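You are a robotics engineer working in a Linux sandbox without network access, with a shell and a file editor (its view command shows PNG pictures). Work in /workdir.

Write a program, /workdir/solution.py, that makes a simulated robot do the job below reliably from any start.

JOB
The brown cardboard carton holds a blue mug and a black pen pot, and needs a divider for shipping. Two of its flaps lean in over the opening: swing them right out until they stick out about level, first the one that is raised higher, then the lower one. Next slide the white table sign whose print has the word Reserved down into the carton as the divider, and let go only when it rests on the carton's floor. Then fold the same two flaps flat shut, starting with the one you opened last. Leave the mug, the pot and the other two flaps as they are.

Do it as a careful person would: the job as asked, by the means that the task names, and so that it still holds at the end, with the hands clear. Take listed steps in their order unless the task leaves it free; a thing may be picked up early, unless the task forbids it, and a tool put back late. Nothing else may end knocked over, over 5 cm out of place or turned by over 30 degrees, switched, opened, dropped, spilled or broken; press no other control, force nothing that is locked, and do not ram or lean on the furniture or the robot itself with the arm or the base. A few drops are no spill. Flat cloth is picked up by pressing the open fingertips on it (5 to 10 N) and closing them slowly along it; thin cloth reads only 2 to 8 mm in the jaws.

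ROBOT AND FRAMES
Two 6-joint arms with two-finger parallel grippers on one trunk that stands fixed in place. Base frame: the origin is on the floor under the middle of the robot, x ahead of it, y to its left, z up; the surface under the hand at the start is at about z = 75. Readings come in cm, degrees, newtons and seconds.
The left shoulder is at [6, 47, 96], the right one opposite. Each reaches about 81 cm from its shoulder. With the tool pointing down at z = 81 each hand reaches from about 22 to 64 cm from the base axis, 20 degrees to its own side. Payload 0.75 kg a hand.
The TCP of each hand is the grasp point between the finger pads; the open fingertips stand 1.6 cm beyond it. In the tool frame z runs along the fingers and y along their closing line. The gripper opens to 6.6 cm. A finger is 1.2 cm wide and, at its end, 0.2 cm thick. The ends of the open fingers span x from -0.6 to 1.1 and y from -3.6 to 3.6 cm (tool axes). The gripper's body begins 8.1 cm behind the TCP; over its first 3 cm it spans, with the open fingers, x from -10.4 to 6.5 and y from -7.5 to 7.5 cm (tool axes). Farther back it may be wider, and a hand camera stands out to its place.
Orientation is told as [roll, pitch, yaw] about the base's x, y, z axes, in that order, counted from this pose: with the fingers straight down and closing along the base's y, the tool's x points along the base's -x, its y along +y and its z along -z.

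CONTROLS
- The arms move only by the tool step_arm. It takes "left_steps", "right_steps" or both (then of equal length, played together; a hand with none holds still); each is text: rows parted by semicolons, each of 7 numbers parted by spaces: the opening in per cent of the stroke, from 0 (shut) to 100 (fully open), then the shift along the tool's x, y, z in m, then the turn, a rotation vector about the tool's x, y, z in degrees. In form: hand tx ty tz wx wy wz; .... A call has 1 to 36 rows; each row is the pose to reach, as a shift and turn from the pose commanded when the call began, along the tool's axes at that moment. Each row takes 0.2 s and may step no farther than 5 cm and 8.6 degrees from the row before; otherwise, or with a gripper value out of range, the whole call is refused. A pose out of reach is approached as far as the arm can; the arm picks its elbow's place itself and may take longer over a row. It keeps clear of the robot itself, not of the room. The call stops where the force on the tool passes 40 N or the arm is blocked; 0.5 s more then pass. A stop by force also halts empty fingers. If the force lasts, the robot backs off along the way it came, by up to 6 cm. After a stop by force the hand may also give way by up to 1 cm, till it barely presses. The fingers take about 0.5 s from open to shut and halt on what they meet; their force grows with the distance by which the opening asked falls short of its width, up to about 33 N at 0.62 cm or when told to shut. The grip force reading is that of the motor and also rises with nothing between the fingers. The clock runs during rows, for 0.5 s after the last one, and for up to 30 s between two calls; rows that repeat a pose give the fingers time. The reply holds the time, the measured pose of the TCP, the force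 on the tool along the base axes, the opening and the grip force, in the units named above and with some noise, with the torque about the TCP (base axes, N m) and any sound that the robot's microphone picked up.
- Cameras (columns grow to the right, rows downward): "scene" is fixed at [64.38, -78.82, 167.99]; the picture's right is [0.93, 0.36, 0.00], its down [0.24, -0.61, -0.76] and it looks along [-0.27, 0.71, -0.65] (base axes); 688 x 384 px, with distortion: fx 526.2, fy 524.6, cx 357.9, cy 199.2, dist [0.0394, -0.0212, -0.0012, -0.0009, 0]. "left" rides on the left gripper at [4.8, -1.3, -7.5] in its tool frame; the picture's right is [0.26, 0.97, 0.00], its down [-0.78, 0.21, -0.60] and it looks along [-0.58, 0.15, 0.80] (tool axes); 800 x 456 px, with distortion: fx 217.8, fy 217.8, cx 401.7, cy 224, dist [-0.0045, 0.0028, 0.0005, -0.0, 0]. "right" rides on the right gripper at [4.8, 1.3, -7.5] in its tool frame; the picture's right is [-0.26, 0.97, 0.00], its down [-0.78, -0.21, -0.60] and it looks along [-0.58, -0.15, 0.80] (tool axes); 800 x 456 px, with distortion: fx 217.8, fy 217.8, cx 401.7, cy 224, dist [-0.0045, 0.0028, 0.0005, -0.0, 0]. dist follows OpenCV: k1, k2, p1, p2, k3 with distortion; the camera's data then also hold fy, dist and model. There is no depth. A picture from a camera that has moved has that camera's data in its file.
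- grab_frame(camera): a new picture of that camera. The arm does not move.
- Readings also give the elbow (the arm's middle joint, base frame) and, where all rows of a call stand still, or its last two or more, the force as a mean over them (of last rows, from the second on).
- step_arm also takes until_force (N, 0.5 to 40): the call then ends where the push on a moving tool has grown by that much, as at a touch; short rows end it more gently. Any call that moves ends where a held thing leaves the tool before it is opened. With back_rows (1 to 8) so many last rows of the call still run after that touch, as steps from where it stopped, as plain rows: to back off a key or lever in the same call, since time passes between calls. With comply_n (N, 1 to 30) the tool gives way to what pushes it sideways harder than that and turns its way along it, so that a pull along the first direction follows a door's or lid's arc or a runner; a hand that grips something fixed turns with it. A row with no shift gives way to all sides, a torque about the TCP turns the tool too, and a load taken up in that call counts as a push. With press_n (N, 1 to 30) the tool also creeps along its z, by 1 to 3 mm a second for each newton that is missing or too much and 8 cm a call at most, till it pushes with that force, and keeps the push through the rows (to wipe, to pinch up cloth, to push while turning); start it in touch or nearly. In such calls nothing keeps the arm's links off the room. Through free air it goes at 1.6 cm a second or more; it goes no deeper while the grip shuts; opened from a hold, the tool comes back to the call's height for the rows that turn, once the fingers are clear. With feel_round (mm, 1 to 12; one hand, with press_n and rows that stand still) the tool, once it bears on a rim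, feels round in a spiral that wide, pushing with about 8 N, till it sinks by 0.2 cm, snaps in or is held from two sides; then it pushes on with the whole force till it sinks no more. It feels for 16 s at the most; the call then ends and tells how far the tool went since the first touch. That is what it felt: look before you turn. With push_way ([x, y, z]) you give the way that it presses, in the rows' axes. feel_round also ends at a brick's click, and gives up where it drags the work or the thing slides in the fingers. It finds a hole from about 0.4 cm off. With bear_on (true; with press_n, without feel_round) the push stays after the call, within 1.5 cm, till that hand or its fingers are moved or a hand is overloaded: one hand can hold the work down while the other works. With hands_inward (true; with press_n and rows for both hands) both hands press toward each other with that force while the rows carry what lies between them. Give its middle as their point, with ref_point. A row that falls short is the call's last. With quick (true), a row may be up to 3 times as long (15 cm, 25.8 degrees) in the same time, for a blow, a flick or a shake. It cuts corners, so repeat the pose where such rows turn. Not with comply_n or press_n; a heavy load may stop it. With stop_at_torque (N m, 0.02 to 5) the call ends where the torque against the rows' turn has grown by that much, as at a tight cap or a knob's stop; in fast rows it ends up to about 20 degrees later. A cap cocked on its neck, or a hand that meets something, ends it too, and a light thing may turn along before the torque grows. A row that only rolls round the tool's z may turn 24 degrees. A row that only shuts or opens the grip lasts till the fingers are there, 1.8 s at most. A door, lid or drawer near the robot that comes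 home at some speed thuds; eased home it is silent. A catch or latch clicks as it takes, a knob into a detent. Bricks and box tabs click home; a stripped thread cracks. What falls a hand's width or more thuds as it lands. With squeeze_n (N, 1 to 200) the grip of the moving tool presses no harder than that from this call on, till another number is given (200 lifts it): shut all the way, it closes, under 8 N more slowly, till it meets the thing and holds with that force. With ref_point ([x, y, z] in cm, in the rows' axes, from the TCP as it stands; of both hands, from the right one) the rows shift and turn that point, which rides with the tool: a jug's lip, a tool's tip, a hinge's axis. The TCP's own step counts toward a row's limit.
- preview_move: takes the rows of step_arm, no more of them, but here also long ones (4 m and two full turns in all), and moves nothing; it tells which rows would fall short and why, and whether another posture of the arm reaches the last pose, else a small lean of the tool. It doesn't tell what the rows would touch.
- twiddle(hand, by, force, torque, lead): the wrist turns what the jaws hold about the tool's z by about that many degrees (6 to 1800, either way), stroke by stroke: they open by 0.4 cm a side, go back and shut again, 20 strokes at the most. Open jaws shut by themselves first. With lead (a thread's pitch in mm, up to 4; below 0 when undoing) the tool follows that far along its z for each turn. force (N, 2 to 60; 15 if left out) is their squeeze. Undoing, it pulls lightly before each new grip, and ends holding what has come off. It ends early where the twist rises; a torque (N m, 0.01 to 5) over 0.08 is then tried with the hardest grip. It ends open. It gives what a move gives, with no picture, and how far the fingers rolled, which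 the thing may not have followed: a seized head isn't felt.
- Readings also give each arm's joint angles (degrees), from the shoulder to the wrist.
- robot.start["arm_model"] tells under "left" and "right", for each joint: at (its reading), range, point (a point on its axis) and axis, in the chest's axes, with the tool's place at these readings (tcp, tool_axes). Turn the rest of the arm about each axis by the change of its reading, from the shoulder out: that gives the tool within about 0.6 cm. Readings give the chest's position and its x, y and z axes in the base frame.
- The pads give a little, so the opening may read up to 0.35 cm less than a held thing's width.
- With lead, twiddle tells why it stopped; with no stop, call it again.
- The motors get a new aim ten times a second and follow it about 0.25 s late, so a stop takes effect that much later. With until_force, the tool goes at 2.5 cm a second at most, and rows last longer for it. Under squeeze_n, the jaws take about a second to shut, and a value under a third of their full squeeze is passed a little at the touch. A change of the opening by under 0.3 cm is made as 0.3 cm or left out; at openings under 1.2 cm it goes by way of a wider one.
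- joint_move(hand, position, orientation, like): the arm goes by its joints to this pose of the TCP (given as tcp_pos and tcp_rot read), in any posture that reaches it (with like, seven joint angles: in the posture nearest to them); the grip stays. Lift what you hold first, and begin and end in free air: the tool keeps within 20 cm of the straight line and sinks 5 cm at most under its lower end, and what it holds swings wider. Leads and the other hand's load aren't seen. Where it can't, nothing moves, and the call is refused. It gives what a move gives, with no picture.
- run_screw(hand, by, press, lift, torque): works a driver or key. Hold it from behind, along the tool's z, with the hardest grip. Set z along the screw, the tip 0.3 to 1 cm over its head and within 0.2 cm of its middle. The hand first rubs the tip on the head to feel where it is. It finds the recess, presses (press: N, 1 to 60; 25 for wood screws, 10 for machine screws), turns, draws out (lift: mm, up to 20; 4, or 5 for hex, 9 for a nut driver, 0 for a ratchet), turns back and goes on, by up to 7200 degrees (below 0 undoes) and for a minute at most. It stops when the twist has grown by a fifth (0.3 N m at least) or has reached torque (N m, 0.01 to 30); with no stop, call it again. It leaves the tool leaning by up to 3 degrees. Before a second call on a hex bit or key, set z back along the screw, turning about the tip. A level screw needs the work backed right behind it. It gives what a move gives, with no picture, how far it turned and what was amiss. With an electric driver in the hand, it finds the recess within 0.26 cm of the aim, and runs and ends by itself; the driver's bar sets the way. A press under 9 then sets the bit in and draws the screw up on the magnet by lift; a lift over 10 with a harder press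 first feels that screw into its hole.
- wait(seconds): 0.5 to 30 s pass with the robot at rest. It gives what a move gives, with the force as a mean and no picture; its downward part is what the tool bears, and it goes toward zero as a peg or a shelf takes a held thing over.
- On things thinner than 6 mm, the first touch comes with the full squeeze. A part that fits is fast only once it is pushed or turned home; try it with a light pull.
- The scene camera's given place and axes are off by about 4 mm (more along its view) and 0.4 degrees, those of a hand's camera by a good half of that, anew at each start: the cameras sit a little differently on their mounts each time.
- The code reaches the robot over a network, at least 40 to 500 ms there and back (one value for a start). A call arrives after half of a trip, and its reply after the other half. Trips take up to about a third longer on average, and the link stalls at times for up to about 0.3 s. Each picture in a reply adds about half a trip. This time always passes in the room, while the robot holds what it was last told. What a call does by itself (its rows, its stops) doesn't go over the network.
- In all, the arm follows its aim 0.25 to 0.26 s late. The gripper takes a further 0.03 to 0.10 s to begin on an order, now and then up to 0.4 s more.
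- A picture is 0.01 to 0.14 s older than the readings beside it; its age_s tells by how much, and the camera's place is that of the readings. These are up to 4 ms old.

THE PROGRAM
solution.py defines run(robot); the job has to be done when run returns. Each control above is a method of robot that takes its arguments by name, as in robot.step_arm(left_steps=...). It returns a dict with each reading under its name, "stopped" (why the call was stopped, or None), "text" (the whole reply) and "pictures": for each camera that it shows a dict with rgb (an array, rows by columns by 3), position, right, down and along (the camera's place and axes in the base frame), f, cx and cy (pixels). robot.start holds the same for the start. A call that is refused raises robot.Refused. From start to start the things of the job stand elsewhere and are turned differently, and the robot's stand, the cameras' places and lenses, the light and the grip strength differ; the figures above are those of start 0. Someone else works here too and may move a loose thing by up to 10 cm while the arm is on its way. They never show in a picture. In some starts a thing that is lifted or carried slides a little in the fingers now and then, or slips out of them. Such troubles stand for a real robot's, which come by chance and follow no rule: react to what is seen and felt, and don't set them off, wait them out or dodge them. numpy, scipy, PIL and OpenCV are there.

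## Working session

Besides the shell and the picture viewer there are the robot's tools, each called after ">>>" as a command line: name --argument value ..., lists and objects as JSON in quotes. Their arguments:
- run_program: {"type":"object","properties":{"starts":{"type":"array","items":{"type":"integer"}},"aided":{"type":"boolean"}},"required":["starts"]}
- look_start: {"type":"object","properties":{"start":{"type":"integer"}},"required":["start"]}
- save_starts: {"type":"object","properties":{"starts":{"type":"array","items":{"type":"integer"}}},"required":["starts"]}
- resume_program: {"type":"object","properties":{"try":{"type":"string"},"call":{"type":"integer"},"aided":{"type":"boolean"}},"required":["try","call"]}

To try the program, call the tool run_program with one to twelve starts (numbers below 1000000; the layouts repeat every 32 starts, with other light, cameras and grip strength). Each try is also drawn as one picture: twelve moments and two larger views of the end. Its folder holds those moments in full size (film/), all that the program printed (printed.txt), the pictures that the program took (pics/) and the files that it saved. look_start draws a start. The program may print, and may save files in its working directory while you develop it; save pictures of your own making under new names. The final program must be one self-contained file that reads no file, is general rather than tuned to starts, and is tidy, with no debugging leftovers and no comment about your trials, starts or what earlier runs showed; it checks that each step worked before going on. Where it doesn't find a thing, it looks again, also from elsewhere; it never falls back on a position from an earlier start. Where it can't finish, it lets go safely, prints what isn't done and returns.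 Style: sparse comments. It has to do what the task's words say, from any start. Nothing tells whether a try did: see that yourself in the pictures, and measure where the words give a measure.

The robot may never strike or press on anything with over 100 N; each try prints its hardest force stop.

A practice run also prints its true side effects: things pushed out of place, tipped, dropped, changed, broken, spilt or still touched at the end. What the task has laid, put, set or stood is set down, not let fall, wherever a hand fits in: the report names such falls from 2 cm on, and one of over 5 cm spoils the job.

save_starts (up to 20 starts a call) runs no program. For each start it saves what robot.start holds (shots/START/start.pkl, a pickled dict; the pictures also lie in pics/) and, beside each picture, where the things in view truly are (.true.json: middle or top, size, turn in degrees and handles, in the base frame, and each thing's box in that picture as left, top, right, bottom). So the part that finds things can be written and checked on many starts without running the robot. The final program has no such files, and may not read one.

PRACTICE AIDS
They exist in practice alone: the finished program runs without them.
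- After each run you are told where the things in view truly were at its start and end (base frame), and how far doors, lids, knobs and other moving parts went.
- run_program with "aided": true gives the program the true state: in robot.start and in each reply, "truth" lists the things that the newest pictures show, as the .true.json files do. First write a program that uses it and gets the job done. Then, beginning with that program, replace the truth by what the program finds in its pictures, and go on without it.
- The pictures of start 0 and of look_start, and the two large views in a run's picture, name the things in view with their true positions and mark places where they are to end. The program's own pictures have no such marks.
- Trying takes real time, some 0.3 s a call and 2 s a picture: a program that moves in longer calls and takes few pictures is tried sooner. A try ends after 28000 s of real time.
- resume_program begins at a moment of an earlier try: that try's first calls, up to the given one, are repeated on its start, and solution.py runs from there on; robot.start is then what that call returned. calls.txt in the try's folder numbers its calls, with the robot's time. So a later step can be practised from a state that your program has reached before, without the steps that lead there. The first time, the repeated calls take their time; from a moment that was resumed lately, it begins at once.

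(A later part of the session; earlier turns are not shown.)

```bash
cd /workdir && cat dev/p5_move.py dev/dbg.py build.sh resume.sh t.sh; cat dev/util.py; ls runs | tail -30
```

```text
# ---------------------------------------------------------------- moving

class Hand(Arm):
    """An arm under control. Its joints are the true ones: the readings plus offsets that the cameras tell."""
    PARK = np.array([-10.0, -35.0, 100.0, 0.0, 110.0, -10.0])
    DOWN, EMPTY = spin(1, 180), 0.12

    def __init__(self, robot, side):
        super().__init__(robot.start, side)
        self.robot, self.offset, self.opening, self.held = robot, np.zeros(6), self.OPEN, None
        self.read(robot.start)
        self.mount = inv(self.tool(self.q)) @ camera_pose(robot.start['pictures'][side])
        self.goal, self.way, self.trim = self.q, np.zeros(6), np.zeros(6)

    def read(self, reply):
        T = shift(*reply[self.side + '_tcp_pos'])
        T[:3, :3] = Rotation.from_euler('xyz', reply[self.side + '_tcp_rot'], degrees=True).as_matrix()
        self.reading = T @ self.DOWN
        self.q = np.delete(reply[self.side + '_joint angles'], 2) + self.offset
        self.width, self.force = reply[self.side + '_width'], np.array(reply[self.side + '_contact_force'])

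    def recalibrate(self, offset):
        self.q, self.goal, self.offset = self.q + offset - self.offset, self.goal + offset - self.offset, offset

    def body(self):
        return self.shape(self.opening if self.held is None else 0.4, self.held)

    def solids(self):
        return [block(middle, middle, padding=radius) for middle, radius in zip(*self.balls(self.q, self.shape(self.width)))]

    def command(self, q):
        """Joints to ask for so that the soft arm, with its sag and friction, ends up at q."""
        out = self.stretch(q)
        sag = np.array([0, 0.033 * out - 0.25, 0.33, 0, 0, 0])
        friction = np.array([0.2, 0.4 + 0.013 * out, 0.38, 0.18, 0.22, 0.18])
        return q - self.offset - sag + friction * self.way + self.trim

    def anchor(self):
        """Give an absolute command, so that the pose from which rows count is known."""
        joints = self.command(self.goal)
        self.aim = self.tool(joints)
        turn = Rotation.from_matrix((self.aim @ self.DOWN)[:3, :3]).as_euler('xyz', degrees=True)
        try:
            self.read(self.robot.joint_move(hand=self.side, position=self.aim[:3, 3].tolist(), orientation=turn.tolist(),
                                            like=np.insert(joints, 2, 0).tolist()))
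        except self.robot.Refused:
            self.aim = self.reading

    def lost(self):
        return self.held is not None and self.width < self.EMPTY

    def send(self, commands):
        """Play rows of joints. Returns why the call ended early, if it did."""
        poses = self.tool(np.array(commands))
        rows = ['%.1f %.5f %.5f %.5f %.3f %.3f %.3f' % (100 * self.opening / self.OPEN, *v[:3] / 100, *v[3:])
                for v in map(untwist, inv(self.aim) @ poses)]
        reply = self.robot.step_arm(**{self.side + '_steps': ';'.join(rows)})
        self.read(reply)
        self.aim = poses[-1]
        if reply['stopped'] or 'out of reach' in reply['text']:
            self.aim, self.goal, self.way, self.trim = self.reading, self.q, np.zeros(6), np.zeros(6)
            return reply['stopped'] or 'a pose was out of reach'
        return 'the sign slipped out' if self.lost() else None

    def play(self, path, pace):
        T = self.tool(path)
        far, turn = np.transpose([apart(a, b) for a, b in zip(T, T[1:])])
        time = np.max([far / pace, turn / np.minimum(5.0, 2.2 * pace + 0.5), np.abs(np.diff(path, axis=0)).max(1) / 7], 0)
        time = np.r_[0, np.cumsum(time + 1e-6)]
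        beats = np.linspace(0, time[-1], int(np.ceil(time[-1])) + 1)[1:]
        steps = np.transpose([np.interp(beats, time, joint) for joint in path.T])
        for k in range(0, len(steps), 28):
            commands = []
            for q in steps[k:k + 28]:
                self.way += np.clip((q - self.goal) / 0.15, np.maximum(-1 - self.way, -1.2), np.minimum(1 - self.way, 1.2))
                self.goal = q
                commands.append(self.command(q))
            stopped = self.send(commands)
            if stopped:
                return stopped

    def follow(self, path, pace=3.0):
        """Go along a joint path by about pace cm a row. If stopped, back off along it and return why."""
        path = np.vstack([self.goal, path])
        stopped = self.play(path, pace)
        if stopped:
            came = path[:max(1, np.abs(path - self.q).sum(1).argmin())][::-1]
            near = np.linalg.norm((self.tool(came) - self.tool(self.q))[:, :3, 3], axis=1) < 5
            if not self.lost():
                self.play(np.vstack([self.q, came[:np.cumprod(near).sum() + 1]]), 1.5)
            self.anchor()
        return stopped

    def move(self, path, pace=3.0):
        stopped = self.follow(path, pace)
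        if stopped:
            raise Setback('the %s arm was stopped: %s' % (self.side, stopped))

    def glide(self, T, pace):
        """Take the tool straight to T."""
        here = self.tool(self.goal)
        v = untwist(inv(here) @ T)
        self.move(self.solve(np.array([here @ twist(v * t) for t in np.linspace(0, 1, 9)[1:]]))[0], pace)

    def go(self, q, solids, pace=3.0):
        """Go to the joints q by a way that keeps clear of the solids, and slowly where it is near them."""
        if np.abs(q - self.goal).max() < 0.5:
            return
        best = None
        for seed in range(4):
            path, gap = plan_transit(self, self.goal, q, self.body(), solids, seed)
            margin = gap.min() - min(gap[0] - 0.3, gap[-1] - 0.3, 2.5)
            if best is None or margin > best[0]:
                best = margin, path, gap
            if margin > 0:
                break
        if best[0] < -2.0:
            raise Setback('the %s arm has no free way' % self.side)
        self.trim = np.zeros(6)
        self.move(best[1], np.clip(0.45 * best[2], 1.0, pace))

    def settle(self):
        """Trim the command till the joints are where they should be."""
        for _ in range(3):
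            far, turn = apart(self.tool(self.q), self.tool(self.goal))
            if far < 0.3 and turn < 1.0:
                break
            error = self.q - self.goal
            off = np.abs(error) > 0.2
            self.way = np.where(off, -np.sign(error), self.way)
            self.trim = np.clip(self.trim - 0.8 * error * off, -1.5, 1.5)
            self.stay(2)

    def stay(self, rows):
        stopped = self.send([self.command(self.goal)] * rows)
        if stopped:
            self.anchor()
            raise Setback('the %s arm was stopped: %s' % (self.side, stopped))

    def jaws(self, opening):
        if opening != self.opening:
            self.opening = opening
            self.stay(4)


# ---- development harness
import pickle, time, traceback, functools, builtins
np.set_printoptions(linewidth=200, precision=1, suppress=True)
LOG = open('log.txt', 'w'); BRIEF = []
def log(*a): builtins.print(*a, file=LOG, flush=True)
def print(*a): log(*a); BRIEF.append(' '.join(map(str, a)))
class Spy:
    def __init__(s, robot):
        s.r = robot; s.start = robot.start; s.Refused = robot.Refused; s.n = 0; s.t = 0; s.truth = {}; s.note(robot.start)
    def note(s, r):
        s.t = r.get('t', s.t)
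        for t in r.get('truth', []) or []:
            if t['name'] == 'table sign' and t['centre'][0] > 78: continue
            s.truth[t['name']] = t
    def __getattr__(s, k):
        def call(**kw):
            s.n += 1
            try: r = getattr(s.r, k)(**kw)
            except s.Refused as e:
                print('REFUSED', s.n, k, str(e)[:200]); raise
            s.note(r)
            extra = [l for l in r['text'].split('\n') if not l.startswith(('t:', 'left_', 'right_', 'chest', 'left joints', 'right joints', 'stops so far'))]
            if k != 'grab_frame' and (r['stopped'] or extra): print('!!', s.n, k, str(extra)[:110])
            return r
        return call
VIEWS = []; EVENTS = []; JOB = []
def vs_truth(job):
    t = job.robot.truth; out = ''
    if 'carton near flap' in t and 'carton far flap' in t and job.carton:
        a, b = np.array(t['carton near flap']['pivot']), np.array(t['carton far flap']['pivot'])
        e = job.carton.state[:3] - [*((a + b) / 2)[:2], np.degrees(np.arctan2(*(b - a)[[1, 0]])) - 90]; e[2] = (e[2] + 180) % 360 - 180
        out += ' dC %s true %s' % (e, [t['carton %s flap' % k]['now'] for k in ('near', 'far', 'wall', 'room') if 'carton %s flap' % k in t])
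    if 'table sign' in t and job.sign_pose() is not None:
        g = t['table sign']; S = job.sign_pose(); c = carry(S, np.array([[0, 0, 5.4]]))[0]
        out += ' dS %s yaw %.0f tilt %.0f/%s' % (c - g['centre'], (np.degrees(np.arctan2(S[1, 0], S[0, 0])) - g['yaw'] + 90) % 180 - 90, np.degrees(np.arccos(min(1, S[2, 2]))), g['tilt'])
    return out
def wrap(name):
    f = getattr(Job, name)
    @functools.wraps(f)
    def g(job, *a, **k):
        t0 = time.time(); r = 'raised'; JOB[:] = [job]
        try:
            r = f(job, *a, **k); return r
        finally:
            C = job.carton.state if job.carton else None
            show = r if isinstance(r, (bool, np.bool_, str)) else getattr(r, 'side', '')
            log('%4d %4.0fs %s%s %s C %s%s [%.0fs]' % (job.robot.n, job.robot.t, name, tuple(round(x) for x in a if isinstance(x, (int, float, np.integer))), show, C, vs_truth(job), time.time() - t0))
            EVENTS.append(dict(n=job.robot.n, name=name, carton=C, sign=job.sign_pose(), desk=job.desk and job.desk.pose, offsets=[h.offset for h in job.hands], q=[h.q for h in job.hands], held=[h.held for h in job.hands], truth=dict(job.robot.truth), scene=job.scene, home=job.home))
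            if name == 'calibrate': log('     offsets', [h.offset for h in job.hands], 'scene', untwist(inv(camera_pose(job.robot.start['pictures']['scene'])) @ job.scene), len(a[0]))
            if name == 'find_desk': log('     desk', job.desk.pose[:2, 3])
            if name == 'stroke': BRIEF.append('f%d>%.0f' % (a[0], job.carton.angles[a[0]]))
            if name in ('slide', 'hand_over', 'pick', 'set_down', 'set_aside'): BRIEF.append(name)
    setattr(Job, name, g)
for _n in [n for n in 'find_carton calibrate find_desk find_sign inspect_sign see_carton stroke slide see_held take pick hand_over set_down set_aside recover see_sign'.split() if hasattr(Job, n)]: wrap(_n)
_view = Job.view
def view(job, hand=None):
    v = _view(job, hand)
    VIEWS.append(dict(n=job.robot.n, cam=hand.side if hand else 'scene', pose=v.pose, doubt=v.doubt, q=[h.q for h in job.hands], width=[h.width for h in job.hands], carton=job.carton and job.carton.state, sign=job.sign_pose(), truth=dict(job.robot.truth)))
    return v
Job.view = view
def spy(name, fmt):
    f = globals()[name]
    def g(*a, **k):
        r = f(*a, **k); log('       ', name, fmt(r, a)); return r
    globals()[name] = g
spy('word_match', lambda r, a: '%.2f' % r)
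spy('edge_aside', lambda r, a: '%.2f %.2f' % r)
spy('room_needed', lambda r, a: r)
spy('track_carton', lambda r, a: '%d views %s' % (len(a[0]), r and r.state))
spy('fit_sign', lambda r, a: '%s share %.2f left %s' % (untwist(r[0]), r[1], r[2]))
spy('plan_swing', lambda r, a: 'cost %.1f %s finger %d to %.0f' % (r[0], r[1].side, r[2], r[4]))
spy('plan_slide', lambda r, a: 'cost %.1f %s move %s' % (r[1], r[2].side, a[2]))
spy('orient_carton', lambda r, a: '%s %s' % (r[0].state, r[1]))
spy('plan_handover', lambda r, a: '%s cost %.1f' % (untwist(r[0]), r[1]))
spy('place_costs', lambda r, a: '%s %.1f' % (a[0].side, r[1].min()))
_run = run
def run(robot):
    s = Spy(robot)
    try: _run(s)
    except Exception: print(traceback.format_exc()[-900:])
    finally:
        pickle.dump((VIEWS, EVENTS), open('log.pkl', 'wb'))
        builtins.print(' | '.join(BRIEF)[-1500:], '| %d calls %.0f s' % (s.n, s.t))
#!/bin/bash
cd /workdir
python3 - "$@" <<'P'
import sys
parts=[open('dev/%s.py'%n).read().rstrip('\n')+'\n' for n in 'p1_math p2_world p3_plan p4_see p5_move p6_job'.split()]
s='\n\n'.join(parts)
open('dev/all.py','w').write(s)
if 'final' not in sys.argv: s+=open('dev/dbg.py').read()
open('solution.py','w').write(s)
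P
python3 -m pyflakes dev/all.py 2>/dev/null; python3 -c "import ast;ast.parse(open('solution.py').read())"
#!/bin/bash
# resume.sh RUN N  < code using job
cd /workdir; ./build.sh
python3 - "$1" "$2" "$(cat)" <<'P'
import sys,pickle,textwrap
V,E=pickle.load(open(f'runs/{sys.argv[1]}/log.pkl','rb'))
e=[e for e in E if e['n']==int(sys.argv[2])][-1]
st=pickle.load(open('shots/0/start.pkl','rb'))
for c in st['pictures'].values(): c.pop('rgb')
e['start']=st
open('solution.py','a').write('''
EV = pickle.loads(%r)
def _run(robot):
    now, robot.start = robot.start, EV['start']
    job = Job(robot); JOB[:] = [job]
    now = robot.wait(seconds=0.5); robot.truth.update(EV['truth'])
    for h in job.hands: h.read(now); h.goal = h.q
    job.carton, job.sign, job.scene, job.home, job.calibrated = Carton(*EV['carton']), EV['sign'], EV['scene'], EV['home'], True
    job.desk = Desk(*EV['desk'][:2, 3], np.degrees(np.arctan2(EV['desk'][1, 0], EV['desk'][0, 0]))); job.order = [0, 1]
    for h, o, held in zip(job.hands, EV['offsets'], EV['held']):
        h.recalibrate(o); h.held = held; h.opening = 0.0 if h.width < 1 else h.width; h.anchor()
%s
''' % (pickle.dumps(e), textwrap.indent(sys.argv[3], '    ')))
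P
#!/bin/bash
cd /workdir; cat dev/p1_math.py dev/p2_world.py dev/p3_plan.py dev/p4_see.py dev/p5_move.py dev/p6_job.py dev/util.py dev/$1.py > /tmp/t_$1.py; python3 /tmp/t_$1.py "${@:2}"
import pickle,json,sys
sys.path.insert(0,'/workdir')
from mont import mont
def load(s):
    st=pickle.load(open(f'/workdir/shots/{s}/start.pkl','rb'))
    th={}
    for c in ['scene','left','right']:
        for t in json.load(open(f'/workdir/shots/{s}/pics/000_{c}.true.json'))['things']: th.setdefault(t['name'],t)
    return st,th
def true_carton(th):
    a,b=np.array(th['carton near flap']['pivot']),np.array(th['carton far flap']['pivot'])
    c=(a+b)/2; y=b-a
    yaw=np.degrees(np.arctan2(y[1],y[0]))-90
    if 'open carton' in th: c=(c+th['open carton']['centre'])/2
    return np.array([c[0],c[1],(yaw+180)%360-180])
def proj(pic,P):
    v=P-pic['position']; x=v@pic['right']/(v@pic['along']); y=v@pic['down']/(v@pic['along'])
    k1,k2,p1,p2,k3=pic['dist']; r=x*x+y*y; f=1+k1*r+k2*r*r
    return np.stack([pic['f']*(x*f+2*p1*x*y+p2*(r+2*x*x))+pic['cx'],pic['fy']*(y*f+p1*(r+2*y*y)+2*p2*x*y)+pic['cy']],-1)
def bright(rgb,g=0.7): return (255*(rgb[...,::-1]/255.)**g).astype(np.uint8)
def draw(view,lines,faces,pose=None,col=(0,255,0),im=None):
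    im=bright(view.rgb).copy() if im is None else im
    pose=view.pose if pose is None else pose
    P,_=dots(lines,24); at,d=view.pixels(P,pose); ok=in_sight(P,pose[:3,3],faces)&(d>2)
    for p in at[ok]: cv2.circle(im,tuple(int(round(v*16)) for v in p),10,col,-1,cv2.LINE_AA,4)
    return im
import glob,os
def load_run(d):
    """views (with .rec) and events of a run"""
    V,E=pickle.load(open(f'/workdir/runs/{d}/log.pkl','rb'))
    calls=[l.split() for l in open(f'/workdir/runs/{d}/calls.txt') if l[0].isdigit()]
    grabs=[int(c[0]) for c in calls if c[-1]=='grab_frame']
    pics=[p for p in sorted(glob.glob(f'/workdir/runs/{d}/pics/*.png')) if not os.path.basename(p).startswith('000')]
    assert len(pics)==len(grabs),(len(pics),len(grabs))
    for v in V:
        v['file']=pics[grabs.index(v['n'])]; assert v['cam'] in v['file'][-12:]
    return V,E
ST0=pickle.load(open('/workdir/shots/0/start.pkl','rb'))
def make_view(v,start=None):
    j=json.load(open(v['file'][:-4]+'.json')); j['rgb']=cv2.imread(v['file'])[...,::-1].copy()
    view=View(j,(1,1),v['pose'].copy()); view.doubt=v['doubt']; view.hand=None if v['cam']=='scene' else v['cam']
    for side,q,w in zip(('left','right'),v['q'],v['width']):
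        a=Arm(start or ST0,side); view.hide(*a.balls(q,a.shape(w)))
    return view
np.set_printoptions(linewidth=200, precision=1, suppress=True)
import time
desks=pickle.load(open('dev/desks.pkl','rb')); desks[24]=np.array([80.,-36.,0]); desks[25]=np.array([84.7,-11.3,0]); desks[24]=np.array([74.7,-41.3,0])
for _k in range(32): desks[_k]=np.r_[np.round((desks[_k][:2]-[74.7,-41.3])/5)*5+[74.7,-41.3],0]
def true_sign(th):
    g=th['table sign']; return on_desk(np.array([*g['centre'][:2],g['yaw']]))
def real_sign(s):
    for c in ['scene','left','right']:
        for t in json.load(open(f'/workdir/shots/{s}/pics/000_{c}.true.json'))['things']:
            if t['name']=='table sign' and t['centre'][0]<desks[s][0]: return on_desk(np.array([*t['centre'][:2],t['yaw']]))
def layout(s):
    st,th=load(s); return st,[Arm(st,'left'),Arm(st,'right')],Carton(*true_carton(th),-35,-60,3,128),Desk(*desks[s]),real_sign(s)
010_start2
010_start3
010_start4
010_start5
010_start6
011_start10
011_start13
011_start3
011_start8
012_start8
013_start8
014_start10
014_start11
014_start17
014_start24
014_start25
014_start9
015_start11
015_start12
015_start14
015_start17
015_start24
015_start9
016_start14
017_start13
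017_start17
017_start20
017_start24
017_start30
017_start8
```

```bash
cd /workdir && grep -v "^        \(track\|fit_sign\|place_costs\|orient\|word\)" runs/017_start24/log.txt | cut -c1-210
```

```text
   5   10s find_carton()  C [ 47.9 -38.3  89.4 -35.9 -58.8   3.  127.9] dC [-0.9  0.2 -0.2] true [-35.1, -60.2, 3.0, 128.2] [5s]
  30   93s calibrate()  C [ 48.3 -38.7  90.4 -36.1 -59.7   2.8 126.7] dC [-0.5 -0.2  0.8] true [-35.1, -60.2, 3.0, 128.2] [1s]
     offsets [array([ 0.1,  0.1, -0.1, -0.2,  1.4, -0.3]), array([ 0.4,  0.2, -0. , -1.7, -0.8, -4.1])] scene [ 0.9  0.2 -0.3 -0.1 -0.3 -0.6] 7
  36  105s find_desk()  C [ 48.3 -38.7  90.4 -36.1 -59.7   2.8 126.7] dC [-0.5 -0.2  0.8] true [-35.1, -60.2, 3.0, 128.2] [16s]
     desk [ 75.1 -41.4]
  40  118s inspect_sign(1,)  C [ 48.3 -38.7  90.4 -36.1 -59.7   2.8 126.7] dC [-0.5 -0.2  0.8] true [-35.1, -60.2, 3.0, 128.2] [13s]
  40  118s find_sign()  C [ 48.3 -38.7  90.4 -36.1 -59.7   2.8 126.7] dC [-0.5 -0.2  0.8] true [-35.1, -60.2, 3.0, 128.2] [24s]
        plan_swing cost 89.0 right finger 1 to 65
        plan_swing cost 0.7 left finger 0 to 65
        plan_slide cost 1.9 right move [23.2  0. ]
        plan_swing cost 43.7 left finger 1 to 65
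        plan_swing cost 0.4 left finger 1 to 65
        plan_slide cost 1.3 right move [0. 3.]
        plan_slide cost 1.2 right move [0. 3.]
        plan_slide cost 1.2 right move [23.2  0. ]
        plan_swing cost 7.4 right finger 1 to 65
        plan_swing cost 1.6 left finger 1 to 65
        plan_slide cost 1.3 right move [0. 6.]
        plan_slide cost 1.2 right move [0. 6.]
        plan_slide cost 1.2 right move [22.5  0. ]
        plan_swing cost 1.8 right finger 1 to 65
        plan_swing cost 26.6 left finger 1 to 65
        plan_slide cost 1.3 right move [ 0.  11.2]
        plan_slide cost 1.3 right move [ 0.  11.2]
        plan_slide cost 1.2 right move [17.2  0. ]
        plan_swing cost 4.2 right finger 1 to 65
        plan_swing cost 4.1 left finger 1 to 65
        plan_slide cost 1.3 right move [0. 9.]
        plan_slide cost 1.3 right move [0. 9.]
        plan_slide cost 1.2 right move [20.2  0. ]
        room_needed [20.2  9. ]
        plan_slide cost 1.3 right move [0. 9.]
  53  183s see_carton()  C [ 39.4 -38.7  92.1 -35.7 -59.4   3.2 126.5] dC [-0.4 -0.4  0.5] true [-35.3, -60.6, 3.0, 128.4] dS [-0.5 -0.1 -0. ] yaw 0 tilt 0/0 [8s]
  53  183s slide(6,) True C [ 39.4 -38.7  92.1 -35.7 -59.4   3.2 126.5] dC [-0.4 -0.4  0.5] true [-35.3, -60.6, 3.0, 128.4] dS [-0.5 -0.1 -0. ] yaw 0 tilt 0/0 [70s]
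        plan_swing cost 3.5 right finger 1 to 65
        plan_swing cost 13.4 left finger 1 to 65
        plan_slide cost 1.2 right move [19.5  0. ]
        plan_swing cost 1.3 right finger 1 to 65
        plan_swing cost 30.9 left finger 1 to 65
        plan_slide cost 1.3 right move [0. 3.]
        plan_slide cost 1.3 right move [0. 3.]
        plan_slide cost 1.2 right move [18.8  0. ]
        plan_swing cost 10.1 right finger 1 to 65
        plan_swing cost 2.4 right finger -1 to 65
        plan_slide cost 3.2 right move [ 0. -3.]
        plan_slide cost 0.6 right move [ 0. -3.]
        plan_slide cost 1.2 right move [21. -0.]
        plan_swing cost 0.7 right finger 1 to 65
        plan_swing cost 29.9 left finger 1 to 65
        plan_slide cost 1.3 right move [0.  1.5]
        plan_slide cost 1.3 right move [0.  1.5]
        plan_slide cost 1.2 right move [24.8  0. ]
        plan_swing cost 8.4 right finger 1 to 65
        plan_swing cost 1.0 left finger 1 to 65
        plan_slide cost 3.5 right move [ 0.  -5.2]
        plan_slide cost 0.6 right move [ 0.  -5.2]
        plan_slide cost 1.3 right move [24. -0.]
        plan_swing cost 0.4 right finger 1 to 65
        plan_swing cost 32.3 left finger 1 to 65
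        plan_slide cost 1.4 right move [0.  4.5]
        plan_slide cost 1.3 right move [0.  4.5]
        plan_slide cost 1.2 right move [24.  0.]
        room_needed [24.  -5.2]
        plan_slide cost 2.7 right move [ 0.  -5.2]
  64  241s see_carton()  C [ 44.2 -38.7  90.3 -32.2 -61.2   2.9 126.9] dC [ 0.2 -0.2  0.9] true [-35.4, -60.7, 3.0, 128.5] dS [-0.5 -0.1 -0. ] yaw 0 tilt 0/0 [9s]
  64  241s slide(6,) True C [ 44.2 -38.7  90.3 -32.2 -61.2   2.9 126.9] dC [ 0.2 -0.2  0.9] true [-35.4, -60.7, 3.0, 128.5] dS [-0.5 -0.1 -0. ] yaw 0 tilt 0/0 [53s]
        plan_swing cost 26.3 right finger 1 to 65
        plan_swing cost 0.7 left finger 1 to 65
        plan_slide cost 1.3 right move [23.2  0. ]
        plan_swing cost 4.9 right finger 1 to 65
        plan_swing cost 3.0 left finger 1 to 65
        plan_slide cost 1.4 right move [0.  3.8]
        plan_slide cost 1.0 right move [0.  3.8]
        plan_slide cost 1.4 right move [21.  0.]
        room_needed [21.   3.8]
        plan_slide cost 1.4 right move [0.  3.8]
  75  293s see_carton()  C [ 40.5 -38.8  90.9 -35.9 -58.9   3.1 127. ] dC [-0.4 -0.3  0.5] true [-35.4, -60.3, 3.0, 128.6] dS [-0.5 -0.1 -0. ] yaw 0 tilt 0/0 [6s]
  75  293s slide(6,) True C [ 40.5 -38.8  90.9 -35.9 -58.9   3.1 127. ] dC [-0.4 -0.3  0.5] true [-35.4, -60.3, 3.0, 128.6] dS [-0.5 -0.1 -0. ] yaw 0 tilt 0/0 [46s]
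        plan_swing cost 4.9 right finger 1 to 65
        plan_swing cost 3.3 left finger 1 to 65
        plan_slide cost 1.2 right move [21.  0.]
        room_needed [21.  0.]
        plan_slide cost 12.3 right move [12.6  0. ]
  75  293s slide(6,) False C [ 40.5 -38.8  90.9 -35.9 -58.9   3.1 127. ] dC [-0.4 -0.3  0.5] true [-35.4, -60.3, 3.0, 128.6] dS [-0.5 -0.1 -0. ] yaw 0 tilt 0/0 [2s]
        plan_swing cost 0.0 right finger 0 to 45
  89  333s see_carton(0,)  C [ 41.  -38.8  90.9  44.7 -60.9   2.7 128.8] dC [ 0.1 -0.3  0.5] true [43.7, -60.4, 3.0, 128.7] dS [-0.5 -0.1 -0. ] yaw 0 tilt 0/0 [18s]
  89  333s stroke(0, 45)  C [ 41.  -38.8  90.9  44.7 -60.9   2.7 128.8] dC [ 0.1 -0.3  0.5] true [43.7, -60.4, 3.0, 128.7] dS [-0.5 -0.1 -0. ] yaw 0 tilt 0/0 [43s]
        plan_swing cost 5.4 right finger 1 to 65
        plan_swing cost 2.8 left finger 1 to 65
        plan_slide cost 1.3 right move [21.  0.]
        room_needed [21.  0.]
        plan_slide cost 1.3 right move [12.6  0. ]
 104  392s see_carton()  C [ 41.1 -26.1  86.3  46.2 -62.6   1.9 128.6] dC [-0.2  0.   0.9] true [52.2, -60.7, 3.1, 129.0] dS [-0.5 -0.1 -0. ] yaw 0 tilt 0/0 [9s]
 104  392s slide(25,) True C [ 41.1 -26.1  86.3  46.2 -62.6   1.9 128.6] dC [-0.2  0.   0.9] true [52.2, -60.7, 3.1, 129.0] dS [-0.5 -0.1 -0. ] yaw 0 tilt 0/0 [62s]
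        plan_swing cost 4.5 right finger 1 to 65
        plan_swing cost 1.0 left finger 1 to 65
        plan_slide cost 1.7 right move [10.5  0. ]
        room_needed [10.5  0. ]
        plan_slide cost 1.5 right move [10.5  0. ]
 117  448s see_carton()  C [ 41.2 -16.3  93.2  46.5 -63.4   1.7 129.3] dC [-0.1 -0.1  0.6] true [69.1, -61.0, 3.1, 129.3] dS [-0.5 -0.1 -0. ] yaw 0 tilt 0/0 [9s]
 117  448s slide(25,) True C [ 41.2 -16.3  93.2  46.5 -63.4   1.7 129.3] dC [-0.1 -0.1  0.6] true [69.1, -61.0, 3.1, 129.3] dS [-0.5 -0.1 -0. ] yaw 0 tilt 0/0 [58s]
        plan_swing cost 5.3 right finger 1 to 65
        plan_swing cost 2.1 right finger -1 to 65
        room_needed [0. 0.]
        plan_swing cost 0.0 right finger 0 to 95
 130  479s see_carton(0,)  C [ 41.1 -16.4  93.4  97.6 -63.    2.2 129.5] dC [-0.2 -0.3  0.8] true [96.6, -61.1, 3.1, 129.3] dS [-0.5 -0.1 -0. ] yaw 0 tilt 0/0 [14s]
 130  479s stroke(0, 95)  C [ 41.1 -16.4  93.4  97.6 -63.    2.2 129.5] dC [-0.2 -0.3  0.8] true [96.6, -61.1, 3.1, 129.3] dS [-0.5 -0.1 -0. ] yaw 0 tilt 0/0 [31s]
        plan_swing cost 2.2 right finger -1 to 65
        plan_swing cost 5.2 right finger 1 to 65
        room_needed [0. 0.]
        plan_swing cost 0.2 right finger 0 to 95
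 144  523s see_carton(1,)  C [ 41.2 -16.2  93.3  97.3  95.1   1.9 129.6] dC [-0.1 -0.1  0.7] true [96.8, 96.1, 3.1, 129.4] dS [-0.5 -0.1 -0. ] yaw 0 tilt 0/0 [16s]
 144  523s stroke(1, 95)  C [ 41.2 -16.2  93.3  97.3  95.1   1.9 129.6] dC [-0.1 -0.1  0.7] true [96.8, 96.1, 3.1, 129.4] dS [-0.5 -0.1 -0. ] yaw 0 tilt 0/0 [42s]
 148  538s inspect_sign(0,)  C [ 41.2 -16.2  93.3  97.3  95.1   1.9 129.6] dC [-0.1 -0.1  0.7] true [96.8, 96.1, 3.1, 129.4] [13s]
 148  538s see_sign()  C [ 41.2 -16.2  93.3  97.3  95.1   1.9 129.6] dC [-0.1 -0.1  0.7] true [96.8, 96.1, 3.1, 129.4] dS [-0.6 -0.1 -0. ] yaw 1 tilt 0/0 [13s]
        edge_aside -0.60 0.28
 156  559s take()  C [ 41.2 -16.2  93.3  97.3  95.1   1.9 129.6] dC [-0.1 -0.1  0.7] true [96.8, 96.1, 3.1, 129.4] dS [-0.6  0.4 -0. ] yaw -0 tilt 0/1 [12s]
 159  562s pick()  C [ 41.2 -16.2  93.3  97.3  95.1   1.9 129.6] dC [-0.1 -0.1  0.7] true [96.8, 96.1, 3.1, 129.4] dS [ 0.4 -0.3  3. ] yaw -1 tilt 0/0 [21s]
        plan_handover [ 23.7 -18.   95.4  -1.6  -3.5 -75. ] cost 0.7
 165  578s see_held()  C [ 41.2 -16.2  93.3  97.3  95.1   1.9 129.6] dC [-0.1 -0.1  0.7] true [96.8, 96.1, 3.1, 129.4] dS [-0.3 -0.1 -0. ] yaw 1 tilt 3/2 [8s]
        edge_aside 0.60 0.44
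 172  596s take()  C [ 41.2 -16.2  93.3  97.3  95.1   1.9 129.6] dC [-0.1 -0.1  0.7] true [96.8, 96.1, 3.1, 129.4] dS [-0.3 -0.1  0.2] yaw 0 tilt 3/2 [20s]
 174  599s hand_over()  C [ 41.2 -16.2  93.3  97.3  95.1   1.9 129.6] dC [-0.1 -0.1  0.7] true [96.8, 96.1, 3.1, 129.4] dS [0.3 0.  0.4] yaw 0 tilt 3/2 [43s]
 178  607s see_held()  C [ 41.2 -16.2  93.3  97.3  95.1   1.9 129.6] dC [-0.1 -0.1  0.7] true [96.8, 96.1, 3.1, 129.4] dS [ 0.4 -0.1 -0.5] yaw 1 tilt 3/3 [11s]
        edge_aside 0.10 0.47
 197  638s set_down()  C [ 41.2 -16.2  93.3  97.3  95.1   1.9 129.6] dC [-0.1 -0.1  0.7] true [96.9, 96.2, 3.1, 129.5] dS [-0.1 -0.4 -0.4] yaw 0 tilt 0/0 [26s]
        plan_swing cost 2.1 right finger -1 to 65
        plan_swing cost 5.2 right finger 1 to 65
        room_needed [0. 0.]
        plan_swing cost 1.9 right finger -1 to -92
 212  690s see_carton(1,)  C [ 41.  -16.4  93.2  97.5 -89.9   1.7 129.8] dC [-0.3 -0.3  0.6] true [97.2, -90.0, 3.1, 129.7] dS [-0.1 -0.4 -0.4] yaw 0 tilt 0/0 [16s]
 212  690s stroke(1, -92)  C [ 41.  -16.4  93.2  97.5 -89.9   1.7 129.8] dC [-0.3 -0.3  0.6] true [97.2, -90.0, 3.1, 129.7] dS [-0.1 -0.4 -0.4] yaw 0 tilt 0/0 [56s]
        plan_swing cost 4.8 right finger 1 to 65
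        room_needed [0. 0.]
        plan_swing cost 3.9 right finger 1 to -92
 228  754s see_carton(0,)  C [ 41.3 -16.3  93.5 -89.9 -89.5   2.  129.8] dC [-0.  -0.3  0.8] true [-90.0, -90.0, 3.1, 129.8] dS [-0.1 -0.4 -0.4] yaw 0 tilt 0/0 [15s]
 228  754s stroke(0, -92)  C [ 41.3 -16.3  93.5 -89.9 -89.5   2.  129.8] dC [-0.  -0.3  0.8] true [-90.0, -90.0, 3.1, 129.8] dS [-0.1 -0.4 -0.4] yaw 0 tilt 0/0 [84s]
        plan_slide cost 0.5 left move [-13.5  -0. ]
 244  812s see_carton()  C [ 41.5 -30.   89.5 -89.9 -89.5   3.7 129.8] dC [-0.1 -0.3  1.1] true [-90.0, -90.0, 3.2, 130.2] dS [-0.4 12.4 -0.4] yaw 5 tilt 0/0 [7s]
 244  812s slide() True C [ 41.5 -30.   89.5 -89.9 -89.5   3.7 129.8] dC [-0.1 -0.3  1.1] true [-90.0, -90.0, 3.2, 130.2] dS [-0.2 -1.3 -0.4] yaw 1 tilt 0/0 [66s]
        plan_slide cost 1.2 right move [-8.5 -0. ]
 258  856s see_carton()  C [ 41.1 -38.3  90.8 -89.4 -88.8   2.6 129.3] dC [-0.3 -0.2  0.8] true [-90.0, -90.0, 3.2, 130.4] dS [-0.   6.5 -0.4] yaw -1 tilt 0/0 [7s]
 258  856s slide() True C [ 41.1 -38.3  90.8 -89.4 -88.8   2.6 129.3] dC [-0.3 -0.2  0.8] true [-90.0, -90.0, 3.2, 130.4] dS [-0.5 -1.8 -0.4] yaw 1 tilt 0/0 [50s]
        plan_slide cost 9.2 right move [-0. -7.]
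 270  890s see_carton()  C [ 47.7 -38.4  88.7 -91.9 -85.8   2.5 129.8] dC [ 0.2 -0.   0.7] true [-90.0, -90.0, 3.2, 130.8] dS [-0.5 -1.8 -0.4] yaw 1 tilt 0/0 [7s]
 270  890s slide() True C [ 47.7 -38.4  88.7 -91.9 -85.8   2.5 129.8] dC [ 0.2 -0.   0.7] true [-90.0, -90.0, 3.2, 130.8] dS [ 6.1 -1.9 -0.4] yaw -1 tilt 0/0 [39s]
```

```bash
cd /workdir && grep -v "^        \(track\|fit_sign\|place_costs\|orient\)" runs/017_start13/log.txt | cut -c1-230 | sed -n 1,90p; ls runs/017_start13
```

```text
   6   17s find_carton()  C [ 49.9 -18.2  71.9 -36.9 -68.6   1.1 128. ] dC [ 0.3 -0.3  0.2] true [-35.1, -60.2, 3.0, 128.2] [7s]
  30  100s calibrate()  C [ 50.2 -17.5  72.1 -35.7 -58.5   3.1 126.8] dC [0.6 0.4 0.4] true [-35.1, -60.2, 3.0, 128.2] [1s]
     offsets [array([-0.6,  0. , -0. , -0.4,  0.8, -0.7]), array([ 0. , -0.2, -0.4,  2.1, -2.7, -2.5])] scene [ 0.6 -0.8  0.4 -0.  -0.3  0. ] 7
  36  112s find_desk()  C [ 50.2 -17.5  72.1 -35.7 -58.5   3.1 126.8] dC [0.6 0.4 0.4] true [-35.1, -60.2, 3.0, 128.2] [17s]
     desk [ 74.9 -30.7]
        word_match 0.66
  40  124s inspect_sign(1,)  C [ 50.2 -17.5  72.1 -35.7 -58.5   3.1 126.8] dC [0.6 0.4 0.4] true [-35.1, -60.2, 3.0, 128.2] [13s]
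  40  124s find_sign()  C [ 50.2 -17.5  72.1 -35.7 -58.5   3.1 126.8] dC [0.6 0.4 0.4] true [-35.1, -60.2, 3.0, 128.2] [19s]
        plan_swing cost 53.8 right finger 1 to 65
        plan_swing cost 0.7 left finger 0 to 65
        plan_slide cost 65.9 left move [21.  0.]
        plan_swing cost 4.6 right finger 1 to 65
        plan_swing cost 0.7 left finger 0 to 65
        plan_slide cost 1.6 right move [0.  6.8]
        plan_slide cost 1.5 right move [0.  6.8]
        plan_slide cost 61.7 left move [19.5  0. ]
        plan_swing cost 18.2 right finger 1 to 65
        plan_swing cost 0.7 left finger 0 to 65
        plan_slide cost 1.5 right move [0.  3.8]
        plan_slide cost 1.5 right move [0.  3.8]
        plan_slide cost 65.0 left move [20.2  0. ]
        plan_swing cost 2.2 right finger 1 to 65
        plan_swing cost 0.7 left finger 0 to 65
        plan_slide cost 1.5 right move [0.  9.8]
        plan_slide cost 1.5 right move [0.  9.8]
        plan_slide cost 8.3 right move [16.5  0. ]
        room_needed [16.5  9.8]
        plan_slide cost 1.5 right move [0.  9.8]
  53  189s see_carton()  C [ 41.5 -14.5  76.4 -37.7 -62.4   2.2 126.9] dC [0.6 0.5 0.2] true [-35.3, -61.8, 3.0, 128.4] dS [ 0.4  0.3 -0. ] yaw -1 tilt 0/0 [9s]
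  53  189s slide(6,) True C [ 41.5 -14.5  76.4 -37.7 -62.4   2.2 126.9] dC [0.6 0.5 0.2] true [-35.3, -61.8, 3.0, 128.4] dS [ 0.4  0.3 -0. ] yaw -1 tilt 0/0 [62s]
        plan_swing cost 3.2 right finger 1 to 65
        plan_swing cost 0.7 left finger 0 to 65
        plan_slide cost 5.5 right move [14.2  0. ]
        room_needed [14.2  0. ]
        plan_slide cost 20.1 right move [8.5 0. ]
  53  189s slide(6,) False C [ 41.5 -14.5  76.4 -37.7 -62.4   2.2 126.9] dC [0.6 0.5 0.2] true [-35.3, -61.8, 3.0, 128.4] dS [ 0.4  0.3 -0. ] yaw -1 tilt 0/0 [3s]
        plan_swing cost 0.1 right finger 0 to 45
  67  227s see_carton(0,)  C [ 41.5 -14.5  76.5  41.7 -62.6   1.9 127.1] dC [0.6 0.5 0.3] true [45.4, -61.9, 3.0, 128.5] dS [ 0.4  0.3 -0. ] yaw -1 tilt 0/0 [23s]
  67  227s stroke(0, 45)  C [ 41.5 -14.5  76.5  41.7 -62.6   1.9 127.1] dC [0.6 0.5 0.3] true [45.4, -61.9, 3.0, 128.5] dS [ 0.4  0.3 -0. ] yaw -1 tilt 0/0 [46s]
        plan_swing cost 3.0 right finger 1 to 65
        plan_swing cost 0.7 left finger 0 to 65
        plan_slide cost 5.5 right move [14.2  0. ]
        room_needed [14.2  0. ]
        plan_slide cost 3.3 right move [8.5 0. ]
  81  279s see_carton()  C [ 43.8  -6.6  70.8  43.7 -63.2   1.  127. ] dC [0.6 0.6 0.4] true [58.1, -62.1, 3.0, 128.7] dS [ 0.4  0.3 -0. ] yaw -1 tilt 0/0 [17s]
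  81  279s slide(25,) True C [ 43.8  -6.6  70.8  43.7 -63.2   1.  127. ] dC [0.6 0.6 0.4] true [58.1, -62.1, 3.0, 128.7] dS [ 0.4  0.3 -0. ] yaw -1 tilt 0/0 [64s]
        plan_swing cost 0.8 right finger 0 to 65
        plan_swing cost 0.7 left finger 0 to 65
        plan_slide cost 1.1 right move [0.  2.2]
        plan_slide cost 1.1 right move [0.  2.2]
        room_needed [0.  2.2]
        plan_slide cost 1.1 right move [0.  2.2]
  92  322s see_carton()  C [ 42.3  -6.   72.2  45.  -62.1   0.5 126.7] dC [0.6 0.6 0.3] true [58.3, -61.1, 3.0, 128.8] dS [ 0.4  0.3 -0. ] yaw -1 tilt 0/0 [8s]
  92  322s slide(25,) True C [ 42.3  -6.   72.2  45.  -62.1   0.5 126.7] dC [0.6 0.6 0.3] true [58.3, -61.1, 3.0, 128.8] dS [ 0.4  0.3 -0. ] yaw -1 tilt 0/0 [46s]
        plan_swing cost 0.9 right finger 0 to 65
        plan_swing cost 0.7 left finger 0 to 65
        plan_slide cost 1.0 right move [0.  1.5]
        plan_slide cost 1.0 right move [0.  1.5]
        room_needed [0.  1.5]
        plan_slide cost 1.0 right move [0.  1.5]
 103  363s see_carton()  C [ 41.5  -6.   72.8  47.  -61.1   0.1 126.5] dC [0.4 0.4 0.1] true [58.3, -59.6, 3.1, 128.8] dS [ 0.4  0.3 -0. ] yaw -1 tilt 0/0 [7s]
 103  363s slide(25,) True C [ 41.5  -6.   72.8  47.  -61.1   0.1 126.5] dC [0.4 0.4 0.1] true [58.3, -59.6, 3.1, 128.8] dS [ 0.4  0.3 -0. ] yaw -1 tilt 0/0 [42s]
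        plan_swing cost 0.7 right finger 1 to 65
        plan_swing cost 0.7 left finger 0 to 65
        room_needed [0. 0.]
        plan_swing cost 0.0 right finger 0 to 95
 116  390s see_carton(0,)  C [ 41.5  -5.8  72.9 100.3 -61.1   0.5 126.5] dC [0.4 0.6 0.2] true [99.5, -59.6, 3.1, 128.9] dS [ 0.4  0.3 -0. ] yaw -1 tilt 0/0 [14s]
 116  390s stroke(0, 95)  C [ 41.5  -5.8  72.9 100.3 -61.1   0.5 126.5] dC [0.4 0.6 0.2] true [99.5, -59.6, 3.1, 128.9] dS [ 0.4  0.3 -0. ] yaw -1 tilt 0/0 [33s]
        plan_swing cost 0.7 left finger 0 to 65
        plan_swing cost 0.6 right finger 1 to 65
        room_needed [0. 0.]
        plan_swing cost 0.1 right finger 0 to 95
 130  424s see_carton(1,)  C [ 41.9  -6.1  73.  101.4  99.4   2.2 126.7] dC [0.8 0.3 0.3] true [99.7, 98.8, 3.1, 129.0] dS [ 0.4  0.3 -0. ] yaw -1 tilt 0/0 [17s]
 130  424s stroke(1, 95)  C [ 41.9  -6.1  73.  101.4  99.4   2.2 126.7] dC [0.8 0.3 0.3] true [99.7, 98.8, 3.1, 129.0] dS [ 0.4  0.3 -0. ] yaw -1 tilt 0/0 [38s]
        word_match 0.60
 134  438s inspect_sign(0,)  C [ 41.9  -6.1  73.  101.4  99.4   2.2 126.7] dC [0.8 0.3 0.3] true [99.7, 98.8, 3.1, 129.0] [14s]
 134  438s see_sign()  C [ 41.9  -6.1  73.  101.4  99.4   2.2 126.7] dC [0.8 0.3 0.3] true [99.7, 98.8, 3.1, 129.0] dS [-0.   0.3 -0. ] yaw 1 tilt 0/0 [14s]
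        edge_aside 0.30 0.33
 142  460s take()  C [ 41.9  -6.1  73.  101.4  99.4   2.2 126.7] dC [0.8 0.3 0.3] true [99.7, 98.8, 3.1, 129.0] dS [-0.   0.6 -0. ] yaw 1 tilt 0/1 [11s]
 145  463s pick()  C [ 41.9  -6.1  73.  101.4  99.4   2.2 126.7] dC [0.8 0.3 0.3] true [99.7, 98.8, 3.1, 129.0] dS [-0.1  0.4 -0.1] yaw 1 tilt 1/0 [24s]
 149  472s see_held()  C [ 41.9  -6.1  73.  101.4  99.4   2.2 126.7] dC [0.8 0.3 0.3] true [99.7, 98.8, 3.1, 129.0] dS [ 0.6  0.1 -0.3] yaw -1 tilt 1/0 [13s]
!! 152 step_arm ['heard: thud', 'stopped in row 10 (left hand): the held thing left the tool; the commanded pose is now the me
 153  485s set_down() raised C [ 41.9  -6.1  73.  101.4  99.4   2.2 126.7] dC [0.8 0.3 0.3] true [99.7, 98.8, 3.1, 129.0] dS [ 1.6 -2.9 20.8] yaw -3 tilt 17/0 [6s]
Setback: the left arm was stopped: stopped in row 10 (left hand): the held thing left the tool; the commanded pose is now the measured one.
 157  491s see_carton()  C [ 41.5  -6.1  73.  100.   99.5   0.8 126.4] dC [0.5 0.4 0.3] true [99.7, 98.8, 3.1, 129.0] [7s]
        word_match 0.57
 167  516s inspect_sign(1,)  C [ 41.5  -6.1  73.  100.   99.5   0.8 126.4] dC [0.5 0.4 0.3] true [99.7, 98.8, 3.1, 129.0] [10s]
 167  516s find_sign()  C [ 41.5  -6.1  73.  100.   99.5   0.8 126.4] dC [0.5 0.4 0.3] true [99.7, 98.8, 3.1, 129.0] [31s]
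 167  516s see_sign()  C [ 41.5  -6.1  73.  100.   99.5   0.8 126.4] dC [0.5 0.4 0.3] true [99.7, 98.8, 3.1, 129.0] dS [-0.2  0.4 -0. ] yaw 0 tilt 0/0 [31s]
 167  516s recover()  C [ 41.5  -6.1  73.  100.   99.5   0.8 126.4] dC [0.5 0.4 0.3] true [99.7, 98.8, 3.1, 129.0] dS [-0.2  0.4 -0. ] yaw 0 tilt 0/0 [38s]
calls.txt
film
film.png
log.pkl
log.txt
pics
printed.txt
solution.py
```

```bash
cd /workdir && grep -v "^        \(track\|fit_sign\|place_costs\|orient\|plan_\)" runs/017_start13/log.txt | cut -c1-230 | sed -n 48,90p; cat runs/017_start13/printed.txt | cut -c1-600; sed -n 140,200p runs/017_start13/calls.txt | cut -c1-100 | head -20
```

```text
 171  523s inspect_sign(0,)  C [ 41.5  -6.1  73.  100.   99.5   0.8 126.4] dC [0.5 0.4 0.3] true [99.7, 98.8, 3.1, 129.0] [7s]
 171  523s see_sign()  C [ 41.5  -6.1  73.  100.   99.5   0.8 126.4] dC [0.5 0.4 0.3] true [99.7, 98.8, 3.1, 129.0] dS [-0.3  0.3 -0. ] yaw 0 tilt 0/0 [7s]
        edge_aside 0.30 0.35
 177  536s take()  C [ 41.5  -6.1  73.  100.   99.5   0.8 126.4] dC [0.5 0.4 0.3] true [99.7, 98.8, 3.1, 129.0] dS [-0.2  0.7 -0. ] yaw 0 tilt 0/0 [11s]
 180  539s pick()  C [ 41.5  -6.1  73.  100.   99.5   0.8 126.4] dC [0.5 0.4 0.3] true [99.7, 98.8, 3.1, 129.0] dS [-0.2  0.6  0. ] yaw 0 tilt 1/1 [14s]
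 184  548s see_held()  C [ 41.5  -6.1  73.  100.   99.5   0.8 126.4] dC [0.5 0.4 0.3] true [99.7, 98.8, 3.1, 129.0] dS [ 1.   0.1 -0.3] yaw -1 tilt 2/0 [12s]
!! 187 step_arm ['stopped in row 4 (left hand): the held thing left the tool; the commanded pose is now the measured one']
 188  560s set_down() raised C [ 41.5  -6.1  73.  100.   99.5   0.8 126.4] dC [0.5 0.4 0.3] true [99.7, 98.8, 3.1, 129.0] dS [ 1.9 -2.4 10.1] yaw -4 tilt 5/0 [6s]
Setback: the left arm was stopped: stopped in row 4 (left hand): the held thing left the tool; the commanded pose is now the measured one.
 192  566s see_carton()  C [ 41.5  -6.   72.9  99.7  99.6   0.  126.2] dC [0.4 0.4 0.2] true [99.7, 98.8, 3.1, 129.0] [8s]
 197  582s inspect_sign(1,)  C [ 41.5  -6.   72.9  99.7  99.6   0.  126.2] dC [0.4 0.4 0.2] true [99.7, 98.8, 3.1, 129.0] [13s]
        word_match 0.59
 205  601s inspect_sign(1,)  C [ 41.5  -6.   72.9  99.7  99.6   0.  126.2] dC [0.4 0.4 0.2] true [99.7, 98.8, 3.1, 129.0] [13s]
 205  601s find_sign()  C [ 41.5  -6.   72.9  99.7  99.6   0.  126.2] dC [0.4 0.4 0.2] true [99.7, 98.8, 3.1, 129.0] [44s]
 205  601s see_sign()  C [ 41.5  -6.   72.9  99.7  99.6   0.  126.2] dC [0.4 0.4 0.2] true [99.7, 98.8, 3.1, 129.0] dS [-0.3  0.4 -0. ] yaw -0 tilt 0/0 [45s]
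 205  601s recover()  C [ 41.5  -6.   72.9  99.7  99.6   0.  126.2] dC [0.4 0.4 0.2] true [99.7, 98.8, 3.1, 129.0] dS [-0.3  0.4 -0. ] yaw -0 tilt 0/0 [52s]
        word_match 0.59
 209  609s inspect_sign(0,)  C [ 41.5  -6.   72.9  99.7  99.6   0.  126.2] dC [0.4 0.4 0.2] true [99.7, 98.8, 3.1, 129.0] [8s]
 209  609s see_sign()  C [ 41.5  -6.   72.9  99.7  99.6   0.  126.2] dC [0.4 0.4 0.2] true [99.7, 98.8, 3.1, 129.0] dS [-0.1  0.4 -0. ] yaw 0 tilt 0/0 [8s]
        edge_aside 0.30 0.32
 215  623s take()  C [ 41.5  -6.   72.9  99.7  99.6   0.  126.2] dC [0.4 0.4 0.2] true [99.7, 98.8, 3.1, 129.0] dS [-0.   0.7 -0. ] yaw 0 tilt 0/0 [10s]
 218  626s pick()  C [ 41.5  -6.   72.9  99.7  99.6   0.  126.2] dC [0.4 0.4 0.2] true [99.7, 98.8, 3.1, 129.0] dS [-0.1  0.4  0.3] yaw 0 tilt 0/0 [13s]
 222  635s see_held()  C [ 41.5  -6.   72.9  99.7  99.6   0.  126.2] dC [0.4 0.4 0.2] true [99.7, 98.8, 3.1, 129.0] dS [ 1.   0.  -0.3] yaw -1 tilt 1/0 [13s]
        edge_aside 0.10 0.45
 242  670s set_down()  C [ 41.5  -6.   72.9  99.7  99.6   0.  126.2] dC [0.4 0.4 0.2] true [99.7, 98.9, 3.1, 129.0] dS [ 1.2  0.  -0.4] yaw -1 tilt 0/0 [32s]
        room_needed [0. 0.]
 258  730s see_carton(1,)  C [ 41.5  -6.1  73.1 100.    3.6   1.3 126.8] dC [0.5 0.4 0.4] true [99.8, 3.0, 3.1, 129.1] dS [ 1.2  0.  -0.4] yaw -1 tilt 0/0 [14s]
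 258  730s stroke(1, -92)  C [ 41.5  -6.1  73.1 100.    3.6   1.3 126.8] dC [0.5 0.4 0.4] true [99.8, 3.0, 3.1, 129.1] dS [ 1.2  0.  -0.4] yaw -1 tilt 0/0 [80s]
 275  771s see_carton(1,)  C [ 41.8  -6.1  72.7 100.7 -90.5   2.5 127.7] dC [0.7 0.4 0. ] true [100.0, -90.0, 3.1, 129.2] dS [ 1.2  0.  -0.4] yaw -1 tilt 0/0 [15s]
 275  771s stroke(1, -92)  C [ 41.8  -6.1  72.7 100.7 -90.5   2.5 127.7] dC [0.7 0.4 0. ] true [100.0, -90.0, 3.1, 129.2] dS [ 1.2  0.  -0.4] yaw -1 tilt 0/0 [40s]
        room_needed [0. 0.]
 296  839s see_carton(0,)  C [ 41.7  -6.1  73.2 -90.  -90.5   2.2 128.1] dC [0.6 0.3 0.2] true [-90.0, -90.0, 3.1, 129.4] dS [ 1.1  0.  -0.4] yaw -1 tilt 0/0 [20s]
 296  839s stroke(0, -92)  C [ 41.7  -6.1  73.2 -90.  -90.5   2.2 128.1] dC [0.6 0.3 0.2] true [-90.0, -90.0, 3.1, 129.4] dS [ 1.1  0.  -0.4] yaw -1 tilt 0/0 [67s]
 309  882s see_carton()  C [ 39.6 -12.3  72.2 -89.4 -90.    3.7 128.4] dC [0.5 0.5 0.3] true [-90.0, -90.0, 3.1, 129.6] dS [ 3.   5.9 -0.4] yaw 0 tilt 0/0 [7s]
 309  882s slide() True C [ 39.6 -12.3  72.2 -89.4 -90.    3.7 128.4] dC [0.5 0.5 0.3] true [-90.0, -90.0, 3.1, 129.6] dS [ 0.9 -0.3 -0.4] yaw -1 tilt 0/0 [48s]
 322  928s see_carton()  C [ 49.7 -16.3  69.8 -91.5 -90.4   4.1 128.5] dC [0.7 0.4 0. ] true [-90.0, -90.0, 3.1, 129.9] dS [-8.6  3.4 -0.4] yaw 1 tilt 0/0 [8s]
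 322  928s slide() True C [ 49.7 -16.3  69.8 -91.5 -90.4   4.1 128.5] dC [0.7 0.4 0. ] true [-90.0, -90.0, 3.1, 129.9] dS [ 1.5 -0.6 -0.4] yaw -1 tilt 0/0 [58s]
slide | slide | f0>42 | slide | slide | slide | f0>100 | f1>99 | pick | !! 152 step_arm ['heard: thud', 'stopped in row 10 (left hand): the held thing left the tool; the commanded pose is now the me | set_down | Setback: the left arm was stopped: stopped in row 10 (left hand): the held thing left the tool; the commanded pose is now the measured one. | pick | !! 187 step_arm ['stopped in row 4 (left hand): the held thing left the tool; the commanded pose is now the measured one'] | set_down | Setback: the left arm was stopped: stopped in row 4 (left hand): the held thing left the tool; the comm
140 456.2 s step_arm
141 458.0 s step_arm
142 459.8 s step_arm
143 460.9 s step_arm
144 461.7 s step_arm
145 462.9 s step_arm
146 470.6 s step_arm
147 471.8 s step_arm
148 471.9 s grab_frame
149 472.0 s grab_frame
150 472.3 s grab_frame
151 479.6 s step_arm
152 483.9 s step_arm
153 484.7 s joint_move
154 489.9 s step_arm
155 491.1 s step_arm
156 491.1 s grab_frame
157 491.3 s grab_frame
158 491.5 s grab_frame
159 500.4 s step_arm
```

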